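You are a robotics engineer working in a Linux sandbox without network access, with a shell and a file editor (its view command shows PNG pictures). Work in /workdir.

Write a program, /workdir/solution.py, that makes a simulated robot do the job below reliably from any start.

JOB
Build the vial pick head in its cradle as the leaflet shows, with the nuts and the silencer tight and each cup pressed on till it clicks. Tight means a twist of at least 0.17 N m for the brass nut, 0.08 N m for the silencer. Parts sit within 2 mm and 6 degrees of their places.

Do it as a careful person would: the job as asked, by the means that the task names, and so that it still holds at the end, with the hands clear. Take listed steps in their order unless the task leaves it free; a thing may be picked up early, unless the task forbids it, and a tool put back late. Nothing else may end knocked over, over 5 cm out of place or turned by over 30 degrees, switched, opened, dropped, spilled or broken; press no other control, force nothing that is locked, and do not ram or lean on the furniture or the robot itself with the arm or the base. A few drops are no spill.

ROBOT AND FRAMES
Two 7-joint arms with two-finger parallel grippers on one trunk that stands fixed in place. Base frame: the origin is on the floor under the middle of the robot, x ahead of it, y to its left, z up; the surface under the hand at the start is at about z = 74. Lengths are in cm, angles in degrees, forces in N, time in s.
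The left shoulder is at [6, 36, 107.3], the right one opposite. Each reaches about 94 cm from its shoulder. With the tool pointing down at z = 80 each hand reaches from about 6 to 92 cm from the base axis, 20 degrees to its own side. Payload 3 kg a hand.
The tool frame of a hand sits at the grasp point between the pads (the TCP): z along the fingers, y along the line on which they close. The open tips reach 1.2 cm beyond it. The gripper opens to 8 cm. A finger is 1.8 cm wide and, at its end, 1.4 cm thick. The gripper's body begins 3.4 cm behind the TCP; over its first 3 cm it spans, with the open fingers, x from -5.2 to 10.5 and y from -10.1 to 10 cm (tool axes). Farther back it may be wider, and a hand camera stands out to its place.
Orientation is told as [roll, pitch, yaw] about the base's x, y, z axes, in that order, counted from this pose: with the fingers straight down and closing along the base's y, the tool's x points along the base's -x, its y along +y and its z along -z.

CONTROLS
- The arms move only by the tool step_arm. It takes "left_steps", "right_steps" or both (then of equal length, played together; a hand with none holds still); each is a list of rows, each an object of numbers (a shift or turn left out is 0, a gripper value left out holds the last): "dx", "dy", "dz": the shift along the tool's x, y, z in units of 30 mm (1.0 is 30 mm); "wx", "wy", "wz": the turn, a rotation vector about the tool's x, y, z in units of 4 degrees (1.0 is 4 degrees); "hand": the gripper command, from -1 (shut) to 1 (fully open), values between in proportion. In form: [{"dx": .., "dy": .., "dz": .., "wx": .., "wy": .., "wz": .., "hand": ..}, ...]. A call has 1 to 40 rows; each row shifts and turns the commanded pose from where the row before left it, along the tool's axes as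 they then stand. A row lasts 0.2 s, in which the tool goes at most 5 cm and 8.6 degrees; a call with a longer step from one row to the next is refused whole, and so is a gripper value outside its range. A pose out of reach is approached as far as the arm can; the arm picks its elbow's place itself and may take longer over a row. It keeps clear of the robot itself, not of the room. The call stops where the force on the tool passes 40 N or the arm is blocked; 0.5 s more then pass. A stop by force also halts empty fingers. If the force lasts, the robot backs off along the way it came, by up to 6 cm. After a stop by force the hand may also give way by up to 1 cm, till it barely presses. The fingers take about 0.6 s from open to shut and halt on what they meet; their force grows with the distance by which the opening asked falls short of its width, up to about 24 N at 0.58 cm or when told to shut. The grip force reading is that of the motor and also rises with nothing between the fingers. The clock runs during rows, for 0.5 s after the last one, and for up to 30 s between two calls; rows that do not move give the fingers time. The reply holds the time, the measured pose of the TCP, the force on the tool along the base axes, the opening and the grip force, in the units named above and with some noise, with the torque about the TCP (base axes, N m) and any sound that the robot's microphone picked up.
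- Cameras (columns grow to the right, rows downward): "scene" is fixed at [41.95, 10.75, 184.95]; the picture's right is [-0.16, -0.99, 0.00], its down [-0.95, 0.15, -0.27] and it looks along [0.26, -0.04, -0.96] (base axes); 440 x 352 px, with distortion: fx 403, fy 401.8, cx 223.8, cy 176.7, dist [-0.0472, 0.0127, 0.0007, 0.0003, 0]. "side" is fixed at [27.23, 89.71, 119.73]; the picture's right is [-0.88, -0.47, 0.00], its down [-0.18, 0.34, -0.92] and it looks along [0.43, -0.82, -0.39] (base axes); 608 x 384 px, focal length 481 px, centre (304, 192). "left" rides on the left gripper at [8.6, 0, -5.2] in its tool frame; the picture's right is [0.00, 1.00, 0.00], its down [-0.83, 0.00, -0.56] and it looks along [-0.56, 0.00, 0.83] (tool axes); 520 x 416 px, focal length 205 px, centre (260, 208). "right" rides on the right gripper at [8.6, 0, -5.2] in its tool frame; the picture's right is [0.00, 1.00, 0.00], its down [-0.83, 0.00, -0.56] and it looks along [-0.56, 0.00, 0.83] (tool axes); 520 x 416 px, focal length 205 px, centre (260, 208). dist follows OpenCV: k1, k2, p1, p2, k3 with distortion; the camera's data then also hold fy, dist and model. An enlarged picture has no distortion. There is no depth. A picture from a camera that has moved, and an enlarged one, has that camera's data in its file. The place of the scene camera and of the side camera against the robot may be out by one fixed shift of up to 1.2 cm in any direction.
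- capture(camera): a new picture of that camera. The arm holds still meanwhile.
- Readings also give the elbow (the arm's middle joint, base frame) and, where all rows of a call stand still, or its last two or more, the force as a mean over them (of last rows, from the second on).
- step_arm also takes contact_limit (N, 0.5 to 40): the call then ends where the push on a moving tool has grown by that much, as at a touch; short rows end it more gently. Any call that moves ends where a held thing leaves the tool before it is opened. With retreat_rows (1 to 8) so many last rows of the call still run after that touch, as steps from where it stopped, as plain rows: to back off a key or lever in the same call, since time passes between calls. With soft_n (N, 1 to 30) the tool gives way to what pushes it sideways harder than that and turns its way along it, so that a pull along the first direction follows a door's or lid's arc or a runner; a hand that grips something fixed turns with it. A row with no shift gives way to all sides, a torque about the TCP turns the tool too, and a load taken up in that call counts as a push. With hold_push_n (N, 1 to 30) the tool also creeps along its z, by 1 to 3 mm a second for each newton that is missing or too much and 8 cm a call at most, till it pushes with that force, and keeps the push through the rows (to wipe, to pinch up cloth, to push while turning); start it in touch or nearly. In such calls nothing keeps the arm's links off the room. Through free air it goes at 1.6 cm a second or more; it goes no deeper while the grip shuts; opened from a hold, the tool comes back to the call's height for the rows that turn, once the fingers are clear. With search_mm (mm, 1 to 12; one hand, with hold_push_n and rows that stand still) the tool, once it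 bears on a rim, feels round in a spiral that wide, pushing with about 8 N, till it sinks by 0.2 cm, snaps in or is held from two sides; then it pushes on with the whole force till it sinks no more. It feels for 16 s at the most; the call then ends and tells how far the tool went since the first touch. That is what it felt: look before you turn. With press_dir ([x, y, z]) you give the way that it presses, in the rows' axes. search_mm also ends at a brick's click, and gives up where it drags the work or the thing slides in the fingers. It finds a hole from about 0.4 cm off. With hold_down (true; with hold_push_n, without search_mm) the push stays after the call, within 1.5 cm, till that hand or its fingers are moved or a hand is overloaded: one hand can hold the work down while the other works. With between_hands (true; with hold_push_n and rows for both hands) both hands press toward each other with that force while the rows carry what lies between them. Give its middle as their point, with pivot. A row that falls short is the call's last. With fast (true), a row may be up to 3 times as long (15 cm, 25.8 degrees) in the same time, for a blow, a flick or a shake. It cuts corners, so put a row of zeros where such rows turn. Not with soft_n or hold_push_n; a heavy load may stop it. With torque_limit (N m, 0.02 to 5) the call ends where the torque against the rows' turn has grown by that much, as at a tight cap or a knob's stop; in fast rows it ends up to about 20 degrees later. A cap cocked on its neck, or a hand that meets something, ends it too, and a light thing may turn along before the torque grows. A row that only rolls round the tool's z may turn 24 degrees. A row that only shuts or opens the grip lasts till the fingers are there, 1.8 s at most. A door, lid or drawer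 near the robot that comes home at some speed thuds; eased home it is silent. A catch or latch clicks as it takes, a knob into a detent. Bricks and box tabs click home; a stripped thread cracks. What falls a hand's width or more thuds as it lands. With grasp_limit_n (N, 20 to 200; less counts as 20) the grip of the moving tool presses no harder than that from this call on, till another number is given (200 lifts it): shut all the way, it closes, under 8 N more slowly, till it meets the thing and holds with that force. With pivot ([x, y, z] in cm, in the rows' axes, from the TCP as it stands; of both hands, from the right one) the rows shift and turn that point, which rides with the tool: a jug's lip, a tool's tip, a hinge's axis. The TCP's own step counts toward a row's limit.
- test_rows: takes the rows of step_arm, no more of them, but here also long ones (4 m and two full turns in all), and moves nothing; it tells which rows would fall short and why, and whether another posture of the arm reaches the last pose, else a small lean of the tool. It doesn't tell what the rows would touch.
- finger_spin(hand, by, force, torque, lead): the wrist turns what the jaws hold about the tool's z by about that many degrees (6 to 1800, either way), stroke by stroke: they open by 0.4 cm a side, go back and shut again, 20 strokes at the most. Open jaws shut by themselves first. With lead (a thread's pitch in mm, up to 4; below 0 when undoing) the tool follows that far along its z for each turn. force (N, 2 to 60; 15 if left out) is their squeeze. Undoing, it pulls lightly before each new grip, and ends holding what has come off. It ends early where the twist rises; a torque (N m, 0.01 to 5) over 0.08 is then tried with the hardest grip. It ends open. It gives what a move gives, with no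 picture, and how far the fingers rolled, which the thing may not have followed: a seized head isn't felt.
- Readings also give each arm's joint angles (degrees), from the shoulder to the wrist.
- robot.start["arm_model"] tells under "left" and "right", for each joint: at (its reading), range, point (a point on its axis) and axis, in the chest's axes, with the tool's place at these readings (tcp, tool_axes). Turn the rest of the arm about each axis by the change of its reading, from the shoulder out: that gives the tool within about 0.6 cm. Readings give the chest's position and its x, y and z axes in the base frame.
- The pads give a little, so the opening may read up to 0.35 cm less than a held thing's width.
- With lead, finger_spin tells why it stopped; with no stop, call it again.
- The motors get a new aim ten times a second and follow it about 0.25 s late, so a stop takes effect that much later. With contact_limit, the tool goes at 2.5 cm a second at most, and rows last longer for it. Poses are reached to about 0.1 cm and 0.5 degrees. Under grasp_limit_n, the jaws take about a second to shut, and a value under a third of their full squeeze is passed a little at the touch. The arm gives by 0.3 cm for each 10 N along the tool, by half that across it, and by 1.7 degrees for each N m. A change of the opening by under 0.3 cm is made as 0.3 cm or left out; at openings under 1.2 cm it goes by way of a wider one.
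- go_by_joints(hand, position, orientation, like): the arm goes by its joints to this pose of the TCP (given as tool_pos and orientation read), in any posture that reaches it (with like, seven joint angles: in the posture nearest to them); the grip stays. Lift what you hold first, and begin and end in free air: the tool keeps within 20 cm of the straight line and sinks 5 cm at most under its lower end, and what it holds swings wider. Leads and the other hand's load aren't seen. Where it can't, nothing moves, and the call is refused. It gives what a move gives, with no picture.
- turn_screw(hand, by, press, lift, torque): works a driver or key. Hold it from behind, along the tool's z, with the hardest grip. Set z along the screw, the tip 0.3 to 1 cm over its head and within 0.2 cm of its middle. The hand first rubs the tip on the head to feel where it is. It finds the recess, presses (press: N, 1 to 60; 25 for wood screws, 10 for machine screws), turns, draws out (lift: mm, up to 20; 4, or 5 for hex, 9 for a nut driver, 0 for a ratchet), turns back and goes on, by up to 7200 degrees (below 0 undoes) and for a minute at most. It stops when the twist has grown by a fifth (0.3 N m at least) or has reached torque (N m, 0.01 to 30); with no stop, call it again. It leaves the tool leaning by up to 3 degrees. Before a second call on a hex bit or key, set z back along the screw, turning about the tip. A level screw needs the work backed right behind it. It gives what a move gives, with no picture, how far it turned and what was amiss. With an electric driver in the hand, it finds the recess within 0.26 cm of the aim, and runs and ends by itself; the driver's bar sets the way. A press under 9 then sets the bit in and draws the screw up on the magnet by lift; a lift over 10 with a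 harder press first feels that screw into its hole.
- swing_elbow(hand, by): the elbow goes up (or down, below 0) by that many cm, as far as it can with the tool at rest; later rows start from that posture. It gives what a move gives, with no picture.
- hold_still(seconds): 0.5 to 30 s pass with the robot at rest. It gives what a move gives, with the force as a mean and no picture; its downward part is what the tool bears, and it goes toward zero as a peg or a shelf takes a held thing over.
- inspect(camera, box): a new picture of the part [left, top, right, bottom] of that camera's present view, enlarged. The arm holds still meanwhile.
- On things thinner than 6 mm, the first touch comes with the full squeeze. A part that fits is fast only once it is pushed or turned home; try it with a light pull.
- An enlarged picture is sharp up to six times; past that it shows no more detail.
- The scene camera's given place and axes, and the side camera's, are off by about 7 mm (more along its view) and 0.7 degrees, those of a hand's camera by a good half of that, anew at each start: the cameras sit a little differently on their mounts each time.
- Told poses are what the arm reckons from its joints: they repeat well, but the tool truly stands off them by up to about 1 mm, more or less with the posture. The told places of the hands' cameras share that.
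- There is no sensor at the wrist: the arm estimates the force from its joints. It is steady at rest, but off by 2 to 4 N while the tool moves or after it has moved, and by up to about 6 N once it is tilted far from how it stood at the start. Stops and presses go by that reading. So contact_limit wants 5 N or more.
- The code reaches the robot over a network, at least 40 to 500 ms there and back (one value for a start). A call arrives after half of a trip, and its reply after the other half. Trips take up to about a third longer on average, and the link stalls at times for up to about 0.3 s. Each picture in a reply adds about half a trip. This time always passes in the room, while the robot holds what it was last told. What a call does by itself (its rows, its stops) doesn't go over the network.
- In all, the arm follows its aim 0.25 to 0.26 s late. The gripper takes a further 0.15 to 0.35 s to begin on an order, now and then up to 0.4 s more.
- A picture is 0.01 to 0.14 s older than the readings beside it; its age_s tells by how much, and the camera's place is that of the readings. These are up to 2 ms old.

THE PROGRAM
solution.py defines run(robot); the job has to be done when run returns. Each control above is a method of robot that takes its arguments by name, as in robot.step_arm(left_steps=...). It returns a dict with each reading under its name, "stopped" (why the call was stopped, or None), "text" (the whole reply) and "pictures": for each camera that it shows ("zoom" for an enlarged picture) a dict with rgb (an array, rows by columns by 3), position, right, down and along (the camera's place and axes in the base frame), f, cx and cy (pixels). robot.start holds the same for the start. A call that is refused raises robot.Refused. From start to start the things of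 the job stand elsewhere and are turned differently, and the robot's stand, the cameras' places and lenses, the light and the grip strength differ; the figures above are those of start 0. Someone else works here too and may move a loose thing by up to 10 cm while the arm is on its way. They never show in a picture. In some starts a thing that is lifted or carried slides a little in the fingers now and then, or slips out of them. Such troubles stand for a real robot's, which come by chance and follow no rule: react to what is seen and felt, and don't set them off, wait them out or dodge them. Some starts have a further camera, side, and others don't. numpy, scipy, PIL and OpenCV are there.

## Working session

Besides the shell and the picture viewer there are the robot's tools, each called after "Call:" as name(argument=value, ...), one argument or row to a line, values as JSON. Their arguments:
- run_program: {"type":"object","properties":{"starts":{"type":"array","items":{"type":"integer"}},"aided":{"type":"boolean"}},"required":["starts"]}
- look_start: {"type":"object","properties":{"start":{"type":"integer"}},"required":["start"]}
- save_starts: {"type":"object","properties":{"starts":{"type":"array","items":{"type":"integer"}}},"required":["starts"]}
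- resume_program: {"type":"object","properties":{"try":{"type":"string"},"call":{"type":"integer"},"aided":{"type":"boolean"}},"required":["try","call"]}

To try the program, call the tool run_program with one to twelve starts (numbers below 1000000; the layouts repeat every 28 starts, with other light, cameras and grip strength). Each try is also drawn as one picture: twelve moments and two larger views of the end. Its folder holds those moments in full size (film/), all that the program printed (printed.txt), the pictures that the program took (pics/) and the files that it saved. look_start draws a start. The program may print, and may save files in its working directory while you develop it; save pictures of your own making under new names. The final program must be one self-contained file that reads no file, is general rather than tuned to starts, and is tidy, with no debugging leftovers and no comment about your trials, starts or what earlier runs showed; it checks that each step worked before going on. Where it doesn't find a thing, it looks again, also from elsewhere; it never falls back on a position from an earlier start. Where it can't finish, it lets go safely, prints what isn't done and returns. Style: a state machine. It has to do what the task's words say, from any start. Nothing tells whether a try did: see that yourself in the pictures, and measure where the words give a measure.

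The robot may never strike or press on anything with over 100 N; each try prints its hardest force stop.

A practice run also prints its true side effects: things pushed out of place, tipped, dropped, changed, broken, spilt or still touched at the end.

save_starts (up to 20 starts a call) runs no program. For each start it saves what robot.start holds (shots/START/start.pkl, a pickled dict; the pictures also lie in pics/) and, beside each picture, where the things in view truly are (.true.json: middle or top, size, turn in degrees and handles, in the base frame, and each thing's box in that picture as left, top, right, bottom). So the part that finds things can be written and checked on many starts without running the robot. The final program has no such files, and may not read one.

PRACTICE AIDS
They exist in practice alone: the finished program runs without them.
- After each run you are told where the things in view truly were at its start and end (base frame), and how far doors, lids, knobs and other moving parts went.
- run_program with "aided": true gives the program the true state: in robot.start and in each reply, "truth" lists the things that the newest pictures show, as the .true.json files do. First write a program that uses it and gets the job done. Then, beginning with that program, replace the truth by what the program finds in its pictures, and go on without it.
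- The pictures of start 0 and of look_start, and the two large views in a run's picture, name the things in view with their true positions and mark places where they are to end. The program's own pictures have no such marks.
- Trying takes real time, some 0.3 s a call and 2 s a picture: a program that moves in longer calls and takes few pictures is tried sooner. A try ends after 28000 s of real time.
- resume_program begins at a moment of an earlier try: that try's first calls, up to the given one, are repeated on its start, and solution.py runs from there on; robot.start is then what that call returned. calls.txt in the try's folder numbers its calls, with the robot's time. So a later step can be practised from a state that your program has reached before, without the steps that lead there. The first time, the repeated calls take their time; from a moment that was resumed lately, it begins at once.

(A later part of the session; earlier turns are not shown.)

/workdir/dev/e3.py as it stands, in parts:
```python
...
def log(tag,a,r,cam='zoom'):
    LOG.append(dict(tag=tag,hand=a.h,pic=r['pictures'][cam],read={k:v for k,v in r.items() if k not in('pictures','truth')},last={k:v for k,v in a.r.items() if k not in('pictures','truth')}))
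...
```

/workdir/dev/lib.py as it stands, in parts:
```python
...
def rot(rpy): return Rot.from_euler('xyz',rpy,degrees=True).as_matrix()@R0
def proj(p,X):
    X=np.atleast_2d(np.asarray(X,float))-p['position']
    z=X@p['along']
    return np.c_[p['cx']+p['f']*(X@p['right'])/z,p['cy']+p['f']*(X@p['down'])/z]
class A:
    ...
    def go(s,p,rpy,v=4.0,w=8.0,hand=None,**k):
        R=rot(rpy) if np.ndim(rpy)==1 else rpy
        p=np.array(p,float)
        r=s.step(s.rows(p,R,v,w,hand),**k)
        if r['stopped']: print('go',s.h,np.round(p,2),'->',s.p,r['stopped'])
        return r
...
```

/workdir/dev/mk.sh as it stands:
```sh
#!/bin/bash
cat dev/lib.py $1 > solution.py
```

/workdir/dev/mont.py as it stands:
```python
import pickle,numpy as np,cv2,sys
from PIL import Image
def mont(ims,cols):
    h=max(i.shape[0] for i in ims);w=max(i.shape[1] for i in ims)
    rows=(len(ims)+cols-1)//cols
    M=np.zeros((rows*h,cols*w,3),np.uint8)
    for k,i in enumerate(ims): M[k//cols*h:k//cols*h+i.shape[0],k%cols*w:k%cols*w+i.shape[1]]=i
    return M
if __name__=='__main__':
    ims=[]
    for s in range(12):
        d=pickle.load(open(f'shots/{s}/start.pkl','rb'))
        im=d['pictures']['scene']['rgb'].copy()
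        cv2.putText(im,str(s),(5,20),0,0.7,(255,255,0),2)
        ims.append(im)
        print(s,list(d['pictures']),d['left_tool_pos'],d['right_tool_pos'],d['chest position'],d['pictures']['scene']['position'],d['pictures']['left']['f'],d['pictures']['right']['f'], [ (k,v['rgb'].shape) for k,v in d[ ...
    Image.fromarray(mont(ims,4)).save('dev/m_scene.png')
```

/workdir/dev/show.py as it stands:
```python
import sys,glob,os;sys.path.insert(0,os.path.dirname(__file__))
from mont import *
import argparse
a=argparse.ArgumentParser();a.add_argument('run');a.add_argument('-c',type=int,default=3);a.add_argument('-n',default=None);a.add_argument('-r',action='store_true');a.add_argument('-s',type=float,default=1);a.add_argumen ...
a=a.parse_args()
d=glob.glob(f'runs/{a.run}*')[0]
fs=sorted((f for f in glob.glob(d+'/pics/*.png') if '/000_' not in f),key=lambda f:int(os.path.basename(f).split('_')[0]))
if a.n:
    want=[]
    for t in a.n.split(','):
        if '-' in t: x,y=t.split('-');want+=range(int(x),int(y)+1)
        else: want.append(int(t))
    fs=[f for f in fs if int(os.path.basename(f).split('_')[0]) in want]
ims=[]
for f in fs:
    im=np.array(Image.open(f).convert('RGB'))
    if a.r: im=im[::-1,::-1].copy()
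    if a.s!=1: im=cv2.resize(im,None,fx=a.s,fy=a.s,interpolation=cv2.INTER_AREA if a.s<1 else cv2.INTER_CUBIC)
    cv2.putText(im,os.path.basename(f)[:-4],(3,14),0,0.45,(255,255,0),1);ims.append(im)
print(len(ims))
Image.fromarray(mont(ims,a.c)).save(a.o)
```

View /workdir/dev/m.png

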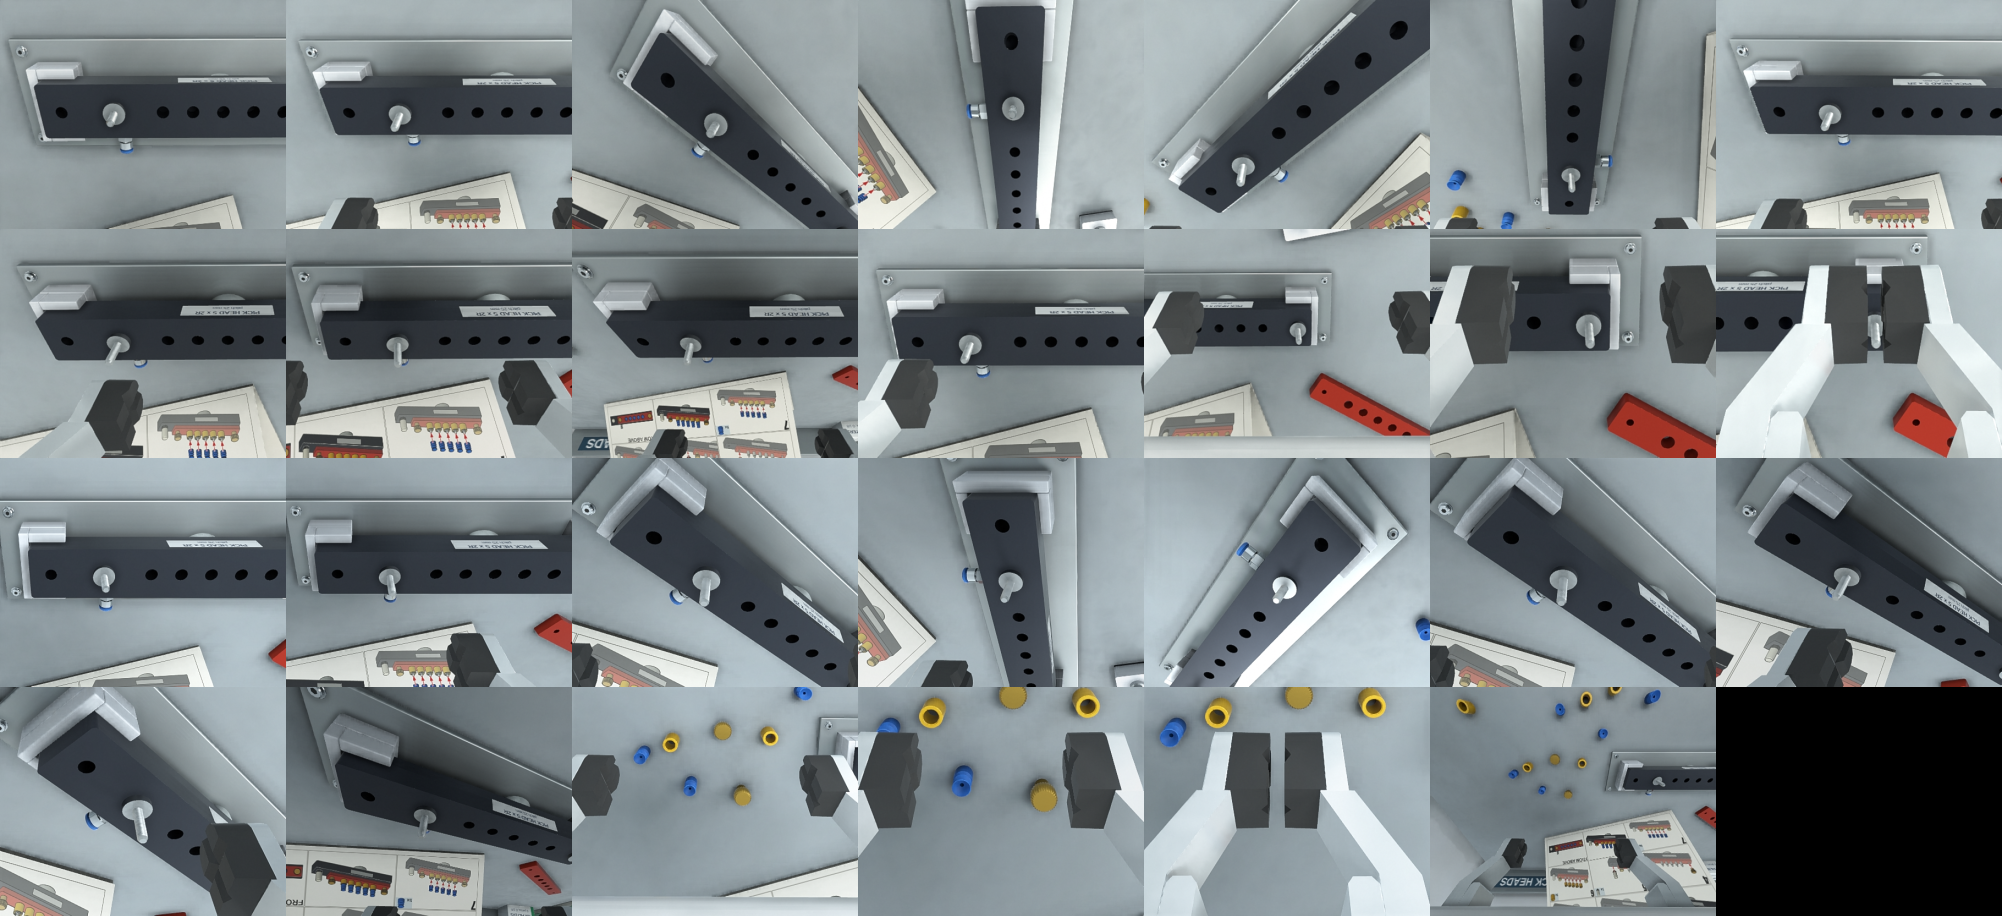

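```bash
cd /workdir; cat > dev/t3.py <<'E'
import pickle,numpy as np,cv2,sys
sys.path.insert(0,'dev')
from lib import *
from scipy.optimize import least_squares
from scipy import ndimage as ndi
np.set_printoptions(precision=3,suppress=True,linewidth=200)
def samp(img,p,X):
    u=proj(p,X.reshape(-1,3))
    return ndi.map_coordinates(img,[u[:,1]-OFF,u[:,0]-OFF],order=1,cval=np.nan).reshape(X.shape[:-1])
OFF=0.5
def hole(p,g,c,r=0.48):
    a=np.arange(-1.5,1.5,0.04);X,Y=np.meshgrid(a,a,indexing='ij')
    I=samp(g,p,np.stack([X+c[0],Y+c[1],0*X+c[2]],-1))
    I=np.nan_to_num(I,nan=200)
    k=np.hypot(X,Y)[20:55,20:55]; inn=(k<r*0.9)*1.;out=((k>r*1.1)&(k<r*1.4))*1.
    Il=np.log(I+8)
    S=cv2.filter2D(Il,-1,out/out.sum()-inn/inn.sum())-2*np.sqrt(np.maximum(cv2.filter2D(Il**2,-1,out/out.sum())-cv2.filter2D(Il,-1,out/out.sum())**2,0))
    S[np.hypot(X,Y)>1.0]=-9
    i=np.unravel_index(S.argmax(),S.shape)
    if S[i]<0.2: return None
    c=np.array([c[0]+X[i],c[1]+Y[i],c[2]])
    th=np.linspace(0,2*np.pi,48,endpoint=False);D=np.c_[np.cos(th),np.sin(th),0*th]
    rr=np.arange(r-.2,r+.2,0.01)
    for it in range(2):
        I=samp(g,p,c+D[:,None]*rr[None,:,None])
        if np.isnan(I).any(): return None
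        G=np.maximum(ndi.gaussian_filter1d(I,3,axis=1,order=1,mode='nearest'),0)**3
        e=(G*rr).sum(1)/G.sum(1)
        s=least_squares(lambda q:e-q[2]-D[:,:2]@q[:2],[0,0,r],loss='soft_l1',f_scale=0.01)
        c[:2]+=s.x[:2]
    return c,s.x[2],np.std(s.fun)
if __name__=='__main__':
  for st in (0,4,7,8):
    L=pickle.load(open(f'runs/006_start{st}/log.pkl','rb'))
    for h in('left','right'):
        obs=[]
        for k,e in enumerate(L):
            if e['tag']!='holes' or e['hand']!=h: continue
            p=e['pic'];g=p['rgb'].astype(np.float32).mean(2)
            for j,y in enumerate([5,2.5,0,-2.5,-5,-13.3]):
                o=hole(p,g,np.array([76.7,10+y,79.]))
                if o is not None and o[2]<0.03: obs.append((k,j,proj(p,o[0])[0],o[1]))
        for mode in('cam','tool'):
            def res(q):
                out=[]
                dR=Rot.from_rotvec(q[3:6],degrees=True).as_matrix()
                for k,j,u,r in obs:
                    p=L[k]['pic'];d=L[k]['last']
                    if mode=='cam':
                        Rc=np.c_[p['right'],p['down'],p['along']];t=p['position']
                    else:
                        R=rot(d[h+'_orientation']);Rc=R@np.array([[0,1,0],[-.8269,0,-.5623],[-.5623,0,.8269]]).T;t=d[h+'_tool_pos']+R@[8.63,0,-5.15]
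                    t=t+Rc@q[:3];Rc=Rc@dR
                    s=[5,2.5,0,-2.5,-5,q[10]][j];a=np.radians(q[9])
                    X=Rc.T@(q[6:9]+s*np.array([-np.sin(a),np.cos(a),0])-t)
                    out+=list((X[:2]/X[2]-(u-[p['cx'],p['cy']])/p['f'])*X[2]*10)
                return np.array(out)
            s=least_squares(res,[0]*6+[77,10,79,0,-13.3],loss='soft_l1',f_scale=0.3)
            print(st,h,mode,len(obs),s.x,'rms mm %.3f'%np.sqrt((s.fun**2).mean()),'r %.3f'%np.median([o[3] for o in obs]))
E
python3 dev/t3.py
```

```text
0 left cam 39 [ -0.041   0.118  -0.654  -0.081   0.132  -0.235  76.998   9.472  78.44   -0.009 -13.3  ] rms mm 3.465 r 0.473
0 left tool 39 [ -0.021   0.211  -0.664   0.199   0.087  -0.327  76.951   9.509  78.52    0.177 -13.3  ] rms mm 3.463 r 0.473
0 right cam 34 [  0.185  -0.161  -0.438   0.419  -0.262  -0.05   76.917   9.501  78.556  -0.032 -13.3  ] rms mm 0.141 r 0.469
0 right tool 34 [  0.158  -0.109  -0.534   0.423  -0.258   0.102  76.992   9.544  78.612  -0.103 -13.3  ] rms mm 0.166 r 0.469
4 left cam 40 [ -0.506   0.154   0.299   0.042   0.302   0.045  76.874   9.276  78.596   0.209 -13.3  ] rms mm 0.121 r 0.500
4 left tool 40 [ -0.348   0.127   0.239  -0.137  -0.085  -0.028  76.972   9.344  78.67    0.157 -13.3  ] rms mm 0.283 r 0.500
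4 right cam 33 [  0.308  -0.272   0.099  -0.005  -0.228   0.006  76.963   9.531  78.458  -0.059 -13.3  ] rms mm 0.082 r 0.500
4 right tool 33 [  0.296  -0.205  -0.011  -0.071  -0.22   -0.059  76.906   9.398  78.713  -0.107 -13.3  ] rms mm 0.417 r 0.500
7 left cam 40 [ -0.016   0.23   -0.191   0.023   0.018  -0.193  76.998   9.51   78.561   0.184 -13.3  ] rms mm 0.131 r 0.490
7 left tool 40 [  0.051   0.207  -0.265  -0.118  -0.108  -0.41   77.004   9.5    78.674   0.326 -13.3  ] rms mm 0.301 r 0.490
7 right cam 32 [  0.209  -0.064  -0.256   0.51   -0.032  -0.199  77.073   9.499  78.628   0.246 -13.3  ] rms mm 0.245 r 0.504
7 right tool 32 [ -0.061  -0.068  -0.139   0.411   0.49   -0.19   76.973   9.334  78.728   0.155 -13.3  ] rms mm 0.343 r 0.504
8 left cam 44 [  0.253   0.004   0.174   0.286  -0.197  -0.286  77.019   9.641  78.661   0.109 -13.3  ] rms mm 0.155 r 0.491
8 left tool 44 [  0.153  -0.028   0.211   0.147   0.058  -0.111  77.043   9.618  78.728   0.11  -13.3  ] rms mm 0.289 r 0.491
8 right cam 33 [  0.512  -0.025   0.7     0.084  -0.631  -0.37   76.971   9.544  78.586  -0.199 -13.3  ] rms mm 0.200 r 0.510
8 right tool 33 [  0.294   0.082   0.597   0.325  -0.172  -0.281  77.024   9.465  78.572   0.013 -13.3  ] rms mm 0.267 r 0.510
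```

```bash
cd /workdir; sed -i 's/np.array(\[76.7,10+y,79.\])/np.array([77,9.5+y,78.6])/; s/-5,-13.3\]):/-5,-13.5]):/; s/o\[2\]<0.03/o[2]<0.02/' dev/t3.py; python3 dev/t3.py; cat runs/006_start0/printed.txt; python3 - <<'E'
import pickle,numpy as np,sys
sys.path.insert(0,'dev')
from mont import *
ims=[]
for st in (0,4,7,8):
    L=pickle.load(open(f'runs/006_start{st}/log.pkl','rb'))
    ims+=[e['pic']['rgb'] for e in L if e['tag']=='survey']
Image.fromarray(mont(ims,4)).save('dev/m.png')
E
```

```text
0 left cam 44 [ -0.054   0.093  -0.666  -0.124   0.178  -0.235  76.999   9.478  78.421  -0.04  -13.3  ] rms mm 0.133 r 0.484
0 left tool 44 [ -0.016   0.199  -0.658   0.169   0.079  -0.333  76.957   9.51   78.512   0.126 -13.3  ] rms mm 0.151 r 0.484
0 right cam 34 [  0.185  -0.161  -0.438   0.418  -0.261  -0.05   76.917   9.501  78.555  -0.032 -13.3  ] rms mm 0.141 r 0.480
0 right tool 34 [  0.158  -0.109  -0.534   0.423  -0.258   0.102  76.992   9.544  78.611  -0.103 -13.3  ] rms mm 0.166 r 0.480
4 left cam 44 [ -0.487   0.141   0.307  -0.005   0.273   0.052  76.888   9.283  78.586   0.201 -13.3  ] rms mm 0.149 r 0.510
4 left tool 44 [ -0.375   0.17    0.212  -0.055  -0.057  -0.064  76.955   9.328  78.703   0.199 -13.3  ] rms mm 0.306 r 0.510
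4 right cam 33 [  0.308  -0.272   0.099  -0.005  -0.228   0.006  76.963   9.531  78.458  -0.059 -13.3  ] rms mm 0.082 r 0.514
4 right tool 33 [  0.296  -0.205  -0.011  -0.071  -0.22   -0.059  76.906   9.398  78.713  -0.107 -13.3  ] rms mm 0.417 r 0.514
7 left cam 44 [ -0.011   0.23   -0.189   0.017   0.007  -0.194  77.      9.51   78.56    0.153 -13.3  ] rms mm 0.131 r 0.502
7 left tool 44 [  0.063   0.217  -0.263  -0.108  -0.149  -0.383  77.005   9.496  78.685   0.279 -13.3  ] rms mm 0.298 r 0.502/workdir/dev/t3.py:28: RuntimeWarning: invalid value encountered in divide
  e=(G*rr).sum(1)/G.sum(1)
Traceback (most recent call last):
  File "/workdir/dev/t3.py", line 41, in <module>
    o=hole(p,g,np.array([77,9.5+y,78.6]))
  File "/workdir/dev/t3.py", line 29, in hole
    s=least_squares(lambda q:e-q[2]-D[:,:2]@q[:2],[0,0,r],loss='soft_l1',f_scale=0.01)
ValueError: Residuals are not finite in the initial point.
```

View /workdir/dev/m.png

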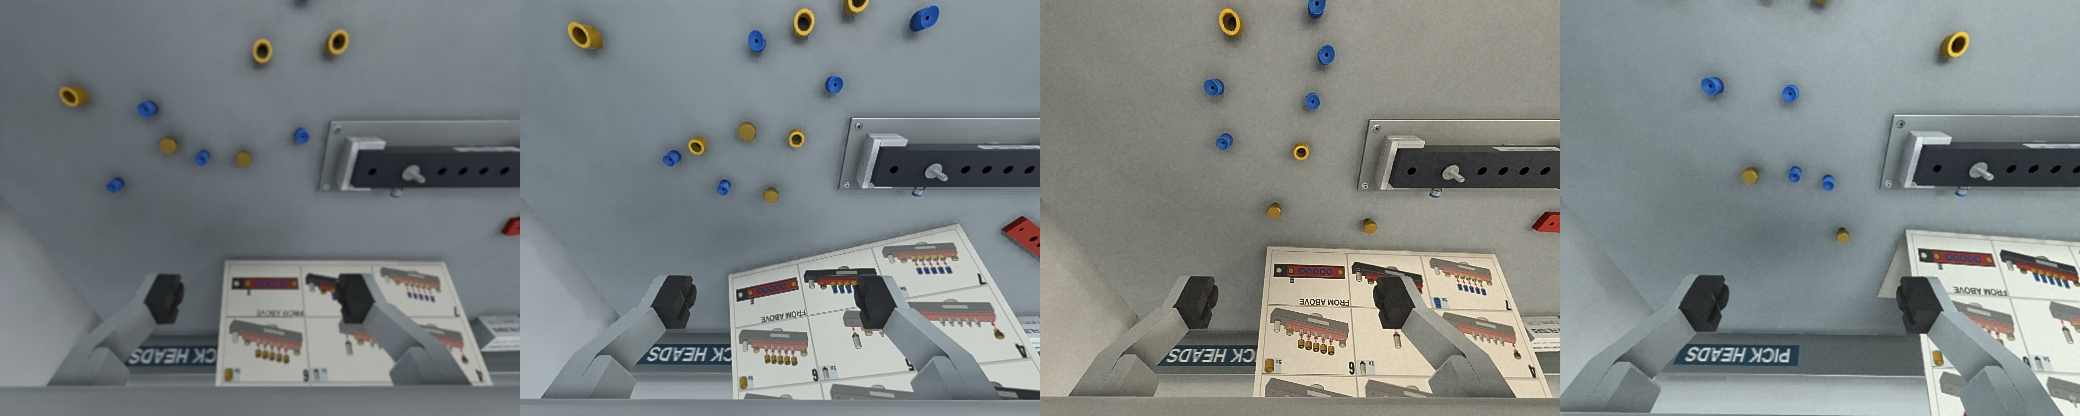

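```bash
cd /workdir; cat > dev/t4.py <<'E'
import pickle,numpy as np,cv2,sys,json
sys.path.insert(0,'dev')
from lib import *
from t3 import samp
from mont import *
def load(f):
    p={k:np.array(v) for k,v in json.load(open(f+'.json')).items()};p['rgb']=np.array(Image.open(f+'.png').convert('RGB'));return p
def corr(p,q):
    p=dict(p);Rc=np.c_[p['right'],p['down'],p['along']];p['position']=p['position']+Rc@q[:3]
    Rc=Rc@Rot.from_rotvec(q[3:6],degrees=True).as_matrix();p['right'],p['down'],p['along']=Rc.T;return p
def rect(p,o,ex,ey,w,h,s,grid=1.0):
    a=np.arange(-w,w,1/s);b=np.arange(h,-h,-1/s);B,A_=np.meshgrid(b,a,indexing='ij')
    X=np.array(o)+A_[...,None]*np.array(ex)+B[...,None]*np.array(ey)
    im=np.stack([np.nan_to_num(samp(p['rgb'][...,c].astype(float),p,X)) for c in range(3)],-1)
    im=(255*(im/255)**0.7).astype(np.uint8).copy()
    for t in np.arange(-np.floor(w/grid)*grid,w,grid):
        for v in np.arange(-np.floor(h/grid)*grid,h,grid):
            cv2.circle(im,(int(round((t+w)*s)),int(round((h-v)*s))),1 if abs(t)>1e-6 and abs(v)>1e-6 else 2,(0,255,0),-1)
    return im
QL=np.array([-0.054,0.093,-0.666,-0.124,0.178,-0.235]);QR=np.array([0.185,-0.161,-0.438,0.418,-0.261,-0.05])
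if __name__=='__main__':
    L=pickle.load(open('runs/006_start0/log.pkl','rb'))
    a=rect(corr(load('runs/005_start0/pics/002_left'),QL),[77,9.5,78.42],[0,-1,0],[1,0,0],20,6,45)
    b=[rect(corr(load('runs/005_start0/pics/%03d_zoom'%k),QL),[77,y,78.42],[0,-1,0],[0,0,1],3.3,3,130,0.5) for k,y in((8,18.5),(10,0.5))]
    Image.fromarray(mont([a,mont(b,2)],1)[:]).save('dev/m.png')
E
python3 dev/t4.py
```

```text
(no output)
```

View /workdir/dev/m.png

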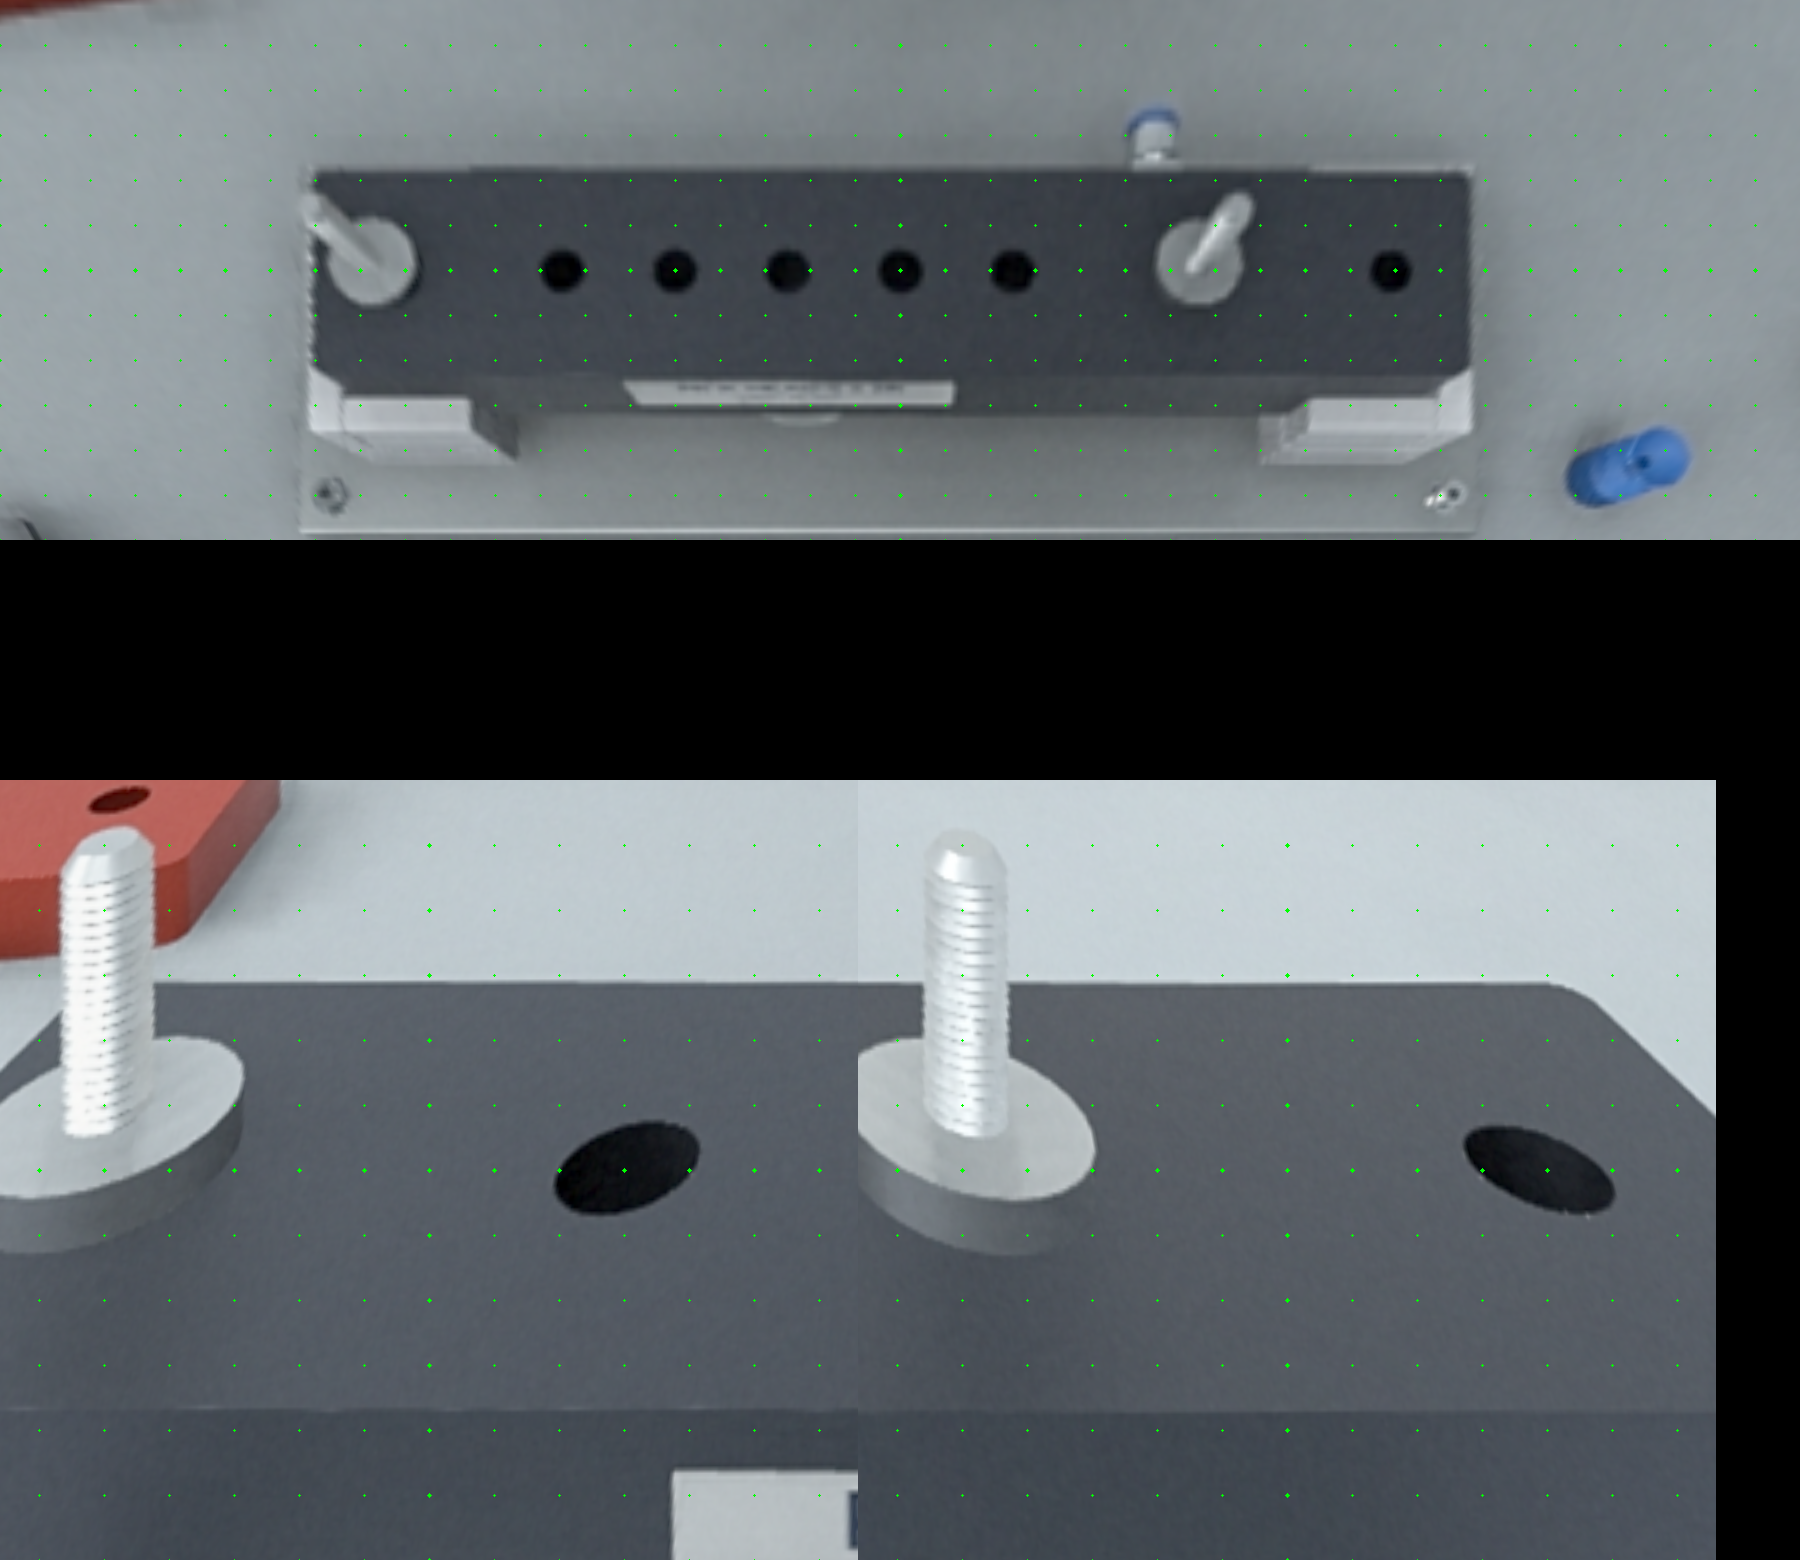

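```bash
cd /workdir; cat > dev/t5.py <<'E'
import sys;sys.path.insert(0,'dev')
from t4 import *
def side(k,q,c,z,h=2.3,w=1.4,s=150):
    p=corr(load('runs/005_start0/pics/%03d_zoom'%k),q)
    d=np.array(c)-p['position'][:2];d/=np.linalg.norm(d)
    print(k,'view elev',np.degrees(np.arctan2(p['position'][2]-z,np.linalg.norm(np.array(c)-p['position'][:2]))),np.linalg.norm(np.array(c)-p['position'][:2]),p['position'][2])
    return rect(p,[*c,z],[d[1],-d[0],0],[0,0,1],w,h,s,0.5)
def ground(k,q,u,z):
    p=corr(load('runs/005_start0/pics/%03d_zoom'%k),q)
    r=p['along']+p['right']*(u[0]-p['cx'])/p['f']+p['down']*(u[1]-p['cy'])/p['f']
    return p['position']+r*(z-p['position'][2])/r[2]
n=ground(38,QR,[520-(1251-936)/.9,416-117/.9],75.9);print(n)
ims=[side(15,QL,[65.7,40.4],78),side(16,QL,[60.1,50.4],77.5),side(37,QR,[76.4,-22.6],75.5),side(38,QR,n[:2],75.5),side(39,QR,[65.2,-14.7],75.5)]
Image.fromarray(mont(ims,5)).save('dev/m.png')
E
python3 dev/t5.py
```

```text
[ 76.683 -17.122  75.9  ]
15 view elev 29.042764666605954 17.78067142169749 87.87334320000001
16 view elev 31.43325341027616 16.97214711149827 87.87336810000001
37 view elev 27.770382423795656 21.124075938757017 86.6235106
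38 view elev 27.468037975283842 21.396565562420435 86.623181
39 view elev 45.22365049467928 11.03663984645931 86.6231396
```

View /workdir/dev/m.png

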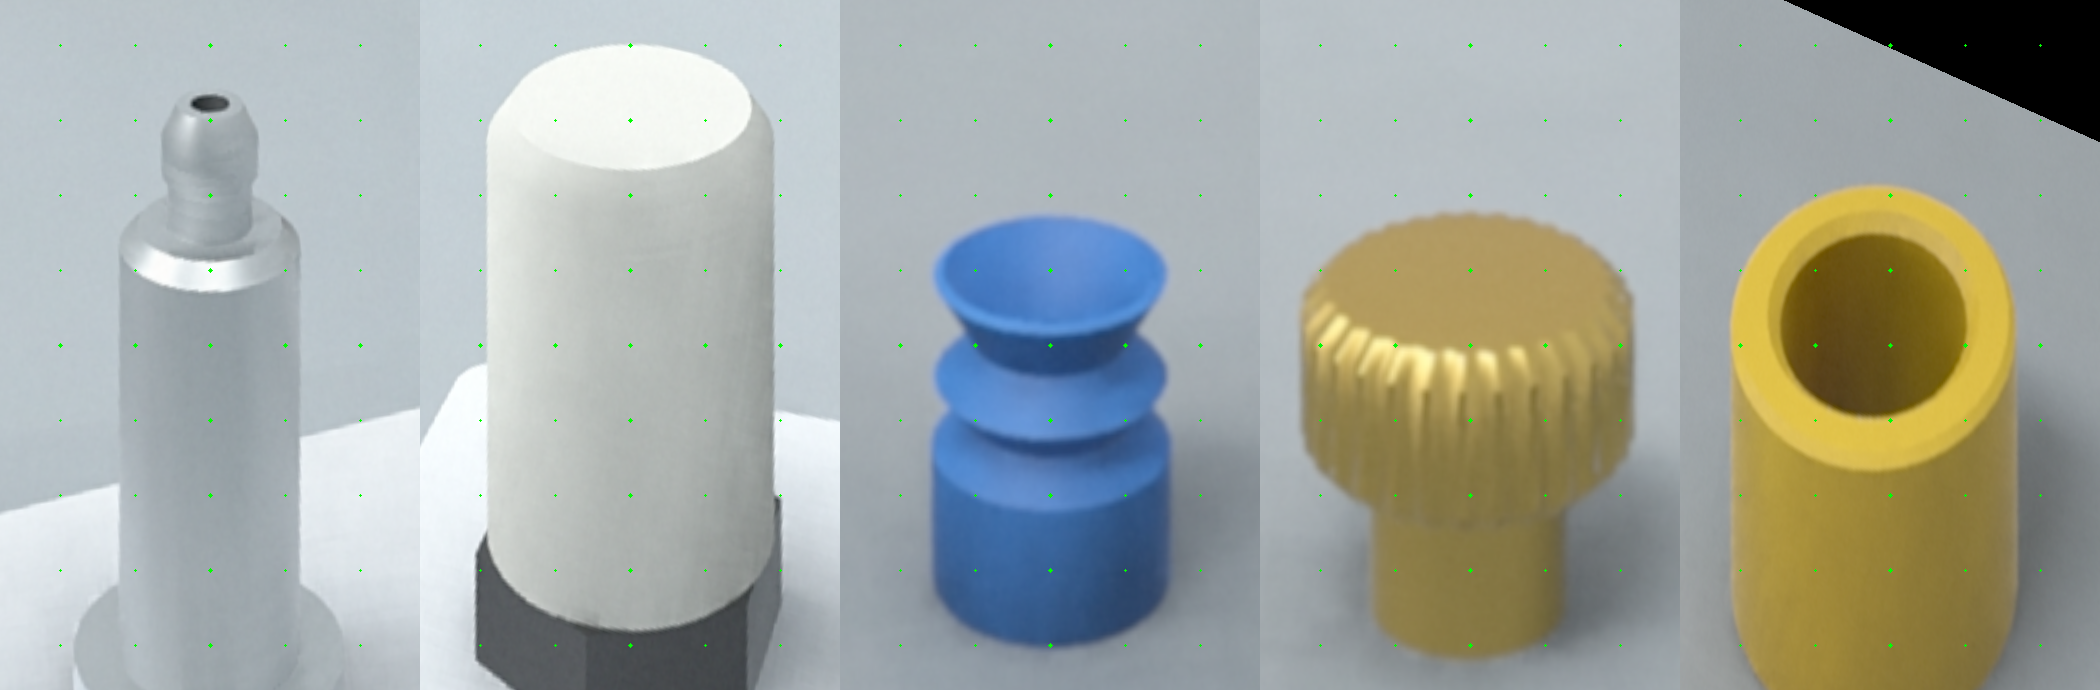

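```bash
cd /workdir
cat > dev/t6.py <<'E'
import pickle,numpy as np,cv2,json,glob,sys
sys.path.insert(0,'dev')
from lib import *
for s in range(14):
    d=pickle.load(open(f'shots/{s}/start.pkl','rb'))
    sp=[t['centre'] for t in json.load(open(f'shots/{s}/pics/000_right.true.json'))['things'] if t['name']=='yellow spacer']
    p=d['pictures']['right'];im=p['rgb'].astype(float)
    y=(im[...,0]+im[...,1])/2-im[...,2];m=((y/(im.sum(2)/3+10)>0.45)&(im[...,1]>0.55*im[...,0])).astype(np.uint8)
    b=((im[...,2]-im[...,0])/(im.sum(2)/3+10)>0.7).astype(np.uint8)
    out=[];offs=[]
    for nm,mm in(('y',m),('b',b)):
      n,lab,st,ce=cv2.connectedComponentsWithStats(mm)
      for k in range(1,n):
        if st[k,4]<12: continue
        r=p['along']+p['right']*(ce[k,0]+.5-260)/p['f']+p['down']*(ce[k,1]+.5-208)/p['f'];X=p['position']+r*(75.1-p['position'][2])/r[2]
        if X[0]>95 or X[0]<50 or r[2]>0: continue
        dd=[np.hypot(*(X[:2]-q[:2])) for q in sp]
        if nm=='y' and min(dd)<1.8: offs.append(X[:2]-sp[int(np.argmin(dd))][:2])
        else: out.append((nm,X[:2]))
    o=np.mean(offs,0)
    print(s,[(nm,(X-o).round(1).tolist(),round(float(np.hypot(*(X-o-[6,-36]))),1)) for nm,X in out if nm=='y' or np.hypot(*(X-o-[6,-36]))>76])
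E
python3 dev/t6.py
cat > dev/e4.py <<'E'
def run(robot):
    L=A(robot,'left');Rr=A(robot,'right')
    L.go([60,14,100],[0,0,0],hand=-0.2)
    Rr.r=L.r
    Rr.go([52,-22,108],[0,0,70])
    Rr.go([58,-22,110],[0,-60,90])
    robot.hold_still(seconds=1)
    robot.inspect(camera='right',box=[170,110,350,254])
    L.r=Rr.r
    L.go([60,14,100],[0,0,-90])
    robot.inspect(camera='right',box=[170,110,350,254])
    L.go([60,14,100],[0,0,90])
    robot.inspect(camera='right',box=[170,110,350,254])
    for p,o in (([66,25,92],[0,0,90]),([72,15,85],[0,0,90]),([72,15,85],[0,0,-60]),([60,35,85],[0,0,0])):
        L.go(p,o)
        for k in range(2):
            L.r=robot.hold_still(seconds=0.5); pic=robot.inspect(camera='left',box=[170,110,350,254])['pictures']['zoom']
            print(L.p,L.r['left_orientation'],np.round(L.R.T@(pic['position']-L.p),3),np.round(L.R.T@pic['along'],4))
        for k in range(6):
            L.go(p,o); print('   ',np.round(L.p-p,2),L.r['left_orientation'])
E
dev/mk.sh dev/e4.py
```

```text
0 [('y', [75.0, -26.5], 69.7), ('y', [76.8, -17.0], 73.3)]
1 [('y', [74.6, -11.5], 72.8), ('y', [81.9, -11.1], 79.9)]
2 [('y', [66.3, -4.9], 67.9), ('y', [82.2, -12.1], 79.9)]
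3 [('y', [80.3, -15.5], 77.1), ('y', [86.9, -4.3], 86.9)]
4 [('y', [73.9, -18.8], 70.0), ('y', [83.0, -16.0], 79.5), ('b', [81.5, -22.9], 76.6)]
5 [('y', [78.4, -21.1], 73.9), ('y', [85.7, -7.6], 84.6)]
6 [('y', [83.0, -16.1], 79.5), ('y', [90.9, -11.4], 88.3)]
7 [('y', [85.3, -18.4], 81.2), ('y', [88.4, -3.0], 88.8)]
8 [('y', [80.3, -24.4], 75.2), ('y', [91.4, -11.0], 89.0), ('b', [81.2, -13.7], 78.4)]
9 [('y', [78.9, -12.5], 76.6), ('y', [84.0, -22.3], 79.2)]
10 [('y', [67.3, -7.6], 67.5), ('y', [87.9, -23.2], 82.9), ('b', [81.5, -26.4], 76.1)]
11 [('y', [76.1, -10.4], 74.6), ('y', [87.7, -9.9], 85.7), ('b', [82.1, -14.8], 79.0)]
12 [('y', [74.1, -10.3], 72.8), ('y', [88.3, -20.8], 83.7), ('y', [93.2, -9.1], 91.3), ('y', [93.2, -0.0], 94.4), ('b', [80.9, -21.9], 76.2)]
13 [('y', [74.0, -24.5], 69.0), ('y', [82.7, -18.3], 78.7)]
```

Call:
run_program(
  starts=[0],
  aided=true,
)

```text
start 0: the program ran to its end; ended at 49 s after 53 calls; force stops 0; side effects: none; picture: runs/007_start0/film.png
truly, at the start (base frame, cm): red keeper plate middle [87.4, 37.2, 74.5], turned -81.0 degrees; cup stem middle [61.9, 47.0, 77.1], turned -61.0 degrees; yellow spacer middle [57.8, 1.9, 74.9], turned -126.0 degrees; cup stem middle [63.8, 43.7, 77.1], turned -61.0 degrees; yellow spacer middle [64.5, -7.2, 74.9], turned -118.0 degrees; cup stem middle [65.7, 40.4, 77.1], turned -61.0 degrees; yellow spacer middle [65.2, -14.7, 74.9], turned -87.0 degrees; cup stem middle [67.5, 37.1, 77.1], turned -61.0 degrees; yellow spacer middle [57.8, -22.2, 74.9], turned -114.0 degrees; cup stem middle [69.4, 33.8, 77.1], turned -61.0 degrees; yellow spacer middle [69.1, -36.1, 74.9], turned -56.0 degrees; silencer middle [60.1, 50.4, 77.1], turned -61.0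 degrees; suction cup middle [73.6, -9.7, 75.0], turned -113.0 degrees; suction cup middle [60.4, -10.6, 75.0], turned -126.0 degrees; suction cup middle [76.4, -22.6, 75.0], turned -68.0 degrees; suction cup middle [70.5, -28.1, 75.0], turned -74.0 degrees
truly, at the end (base frame, cm): red keeper plate middle [87.4, 37.2, 74.5], turned -81.0 degrees; cup stem middle [61.9, 47.0, 77.1], turned -61.0 degrees; yellow spacer middle [57.8, 1.9, 74.9], turned -126.0 degrees; cup stem middle [63.8, 43.7, 77.1], turned -61.0 degrees; yellow spacer middle [64.5, -7.2, 74.9], turned -118.0 degrees; cup stem middle [65.7, 40.4, 77.1], turned -61.0 degrees; yellow spacer middle [65.2, -14.7, 74.9], turned -87.0 degrees; cup stem middle [67.5, 37.1, 77.1], turned -61.0 degrees; yellow spacer middle [57.8, -22.2, 74.9], turned -114.0 degrees; cup stem middle [69.4, 33.8, 77.1], turned -61.0 degrees; yellow spacer middle [69.1, -36.1, 74.9], turned -56.0 degrees; silencer middle [60.1, 50.4, 77.1], turned -61.0 degrees; suction cup middle [73.6, -9.7, 75.0], turned -113.0 degrees; suction cup middle [60.4, -10.6, 75.0], turned -126.0 degrees; suction cup middle [76.4, -22.6, 75.0], turned -68.0 degrees; suction cup middle [70.5, -28.1, 75.0], turned -74.0 degrees
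[62.43 18.46 96.75] [-0.2, 0.1, 90.1] [ 8.649 -0.033 -5.115] [-5.621e-01  1.000e-04  8.271e-01]
[62.43 18.46 96.75] [-0.2, 0.1, 90.1] [ 8.649 -0.033 -5.115] [-5.621e-01  1.000e-04  8.271e-01]
    [-3.57 -6.54  4.75] [-0.2, 0.1, 90.1]
    [-3.5  -6.19  4.5 ] [-0.2, 0.1, 90.6]
    [-3.41 -5.88  4.31] [0.3, -0.1, 91.1]
    [-3.35 -5.82  4.19] [0.3, 0.1, 91.1]
    [-3.35 -5.71  4.19] [0.3, 0.0, 91.1]
    [-3.35 -5.61  4.09] [0.4, 0.0, 91.1]
[62.94 19.37 95.75] [0.3, 0.0, 91.6] [ 8.685 -0.041 -5.07 ] [-5.626e-01  5.000e-04  8.267e-01]
[62.93 19.37 95.75] [0.4, 0.0, 91.6] [ 8.686 -0.042 -5.07 ] [-0.5626 -0.001   0.8268]
    [-8.84  4.32 10.49] [0.4, 0.0, 91.6]
    [-8.26  3.93  9.62] [0.4, 0.0, 92.1]
    [-7.95  3.74  9.27] [0.4, -0.1, 92.1]
    [-7.76  3.77  8.97] [0.4, 0.0, 92.6]
    [-7.33  3.48  8.32] [0.4, 0.0, 93.1]
    [-7.02  3.35  8.01] [0.3, -0.1, 93.1]
[64.97 18.34 93.01] [0.3, 0.0, 93.1] [ 8.645 -0.026 -5.1  ] [-5.623e-01  6.000e-04  8.269e-01]
[64.97 18.34 93.01] [0.3, 0.0, 93.1] [ 8.645 -0.026 -5.1  ] [-5.623e-01  6.000e-04  8.269e-01]
    [-7.03  3.34  8.01] [0.3, 0.0, 93.1]
    [-7.03  3.34  8.01] [0.3, 0.0, 93.1]
    [-7.03  3.34  8.01] [0.3, 0.0, 93.1]
    [-7.03  3.34  8.01] [0.3, 0.0, 93.1]
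    [-7.03  3.34  8.01] [0.3, 0.0, 93.1]
    [-7.03  3.34  8.01] [0.3, 0.0, 93.1]
[64.97 18.34 93.01] [0.3, 0.0, 93.1] [ 8.645 -0.026 -5.1  ] [-5.623e-01  7.000e-04  8.269e-01]
[64.97 18.34 93.01] [0.3, 0.0, 93.1] [ 8.645 -0.026 -5.1  ] [-5.623e-01  7.000e-04  8.269e-01]
    [  4.97 -16.66   8.01] [0.3, 0.0, 93.1]
    [  4.97 -16.66   8.01] [0.3, 0.0, 93.1]
    [  4.97 -16.66   8.01] [0.3, 0.0, 93.1]
    [  4.97 -16.66   8.01] [0.3, 0.0, 93.1]
    [  4.98 -16.66   8.01] [0.3, 0.0, 93.1]
    [  4.98 -16.66   8.01] [0.3, 0.0, 93.1]
```

```bash
cd /workdir; python3 dev/show.py 007 -c 3 -r -n 1-10 -s 1.2; ls runs/007*/pics | head -20
```

```text
2
000_left.json
000_left.png
000_right.json
000_right.png
000_scene.json
000_scene.png
000_side.json
000_side.png
006_zoom.json
006_zoom.png
008_zoom.json
008_zoom.png
011_zoom.json
011_zoom.png
014_zoom.json
014_zoom.png
016_zoom.json
016_zoom.png
026_zoom.json
026_zoom.png
```

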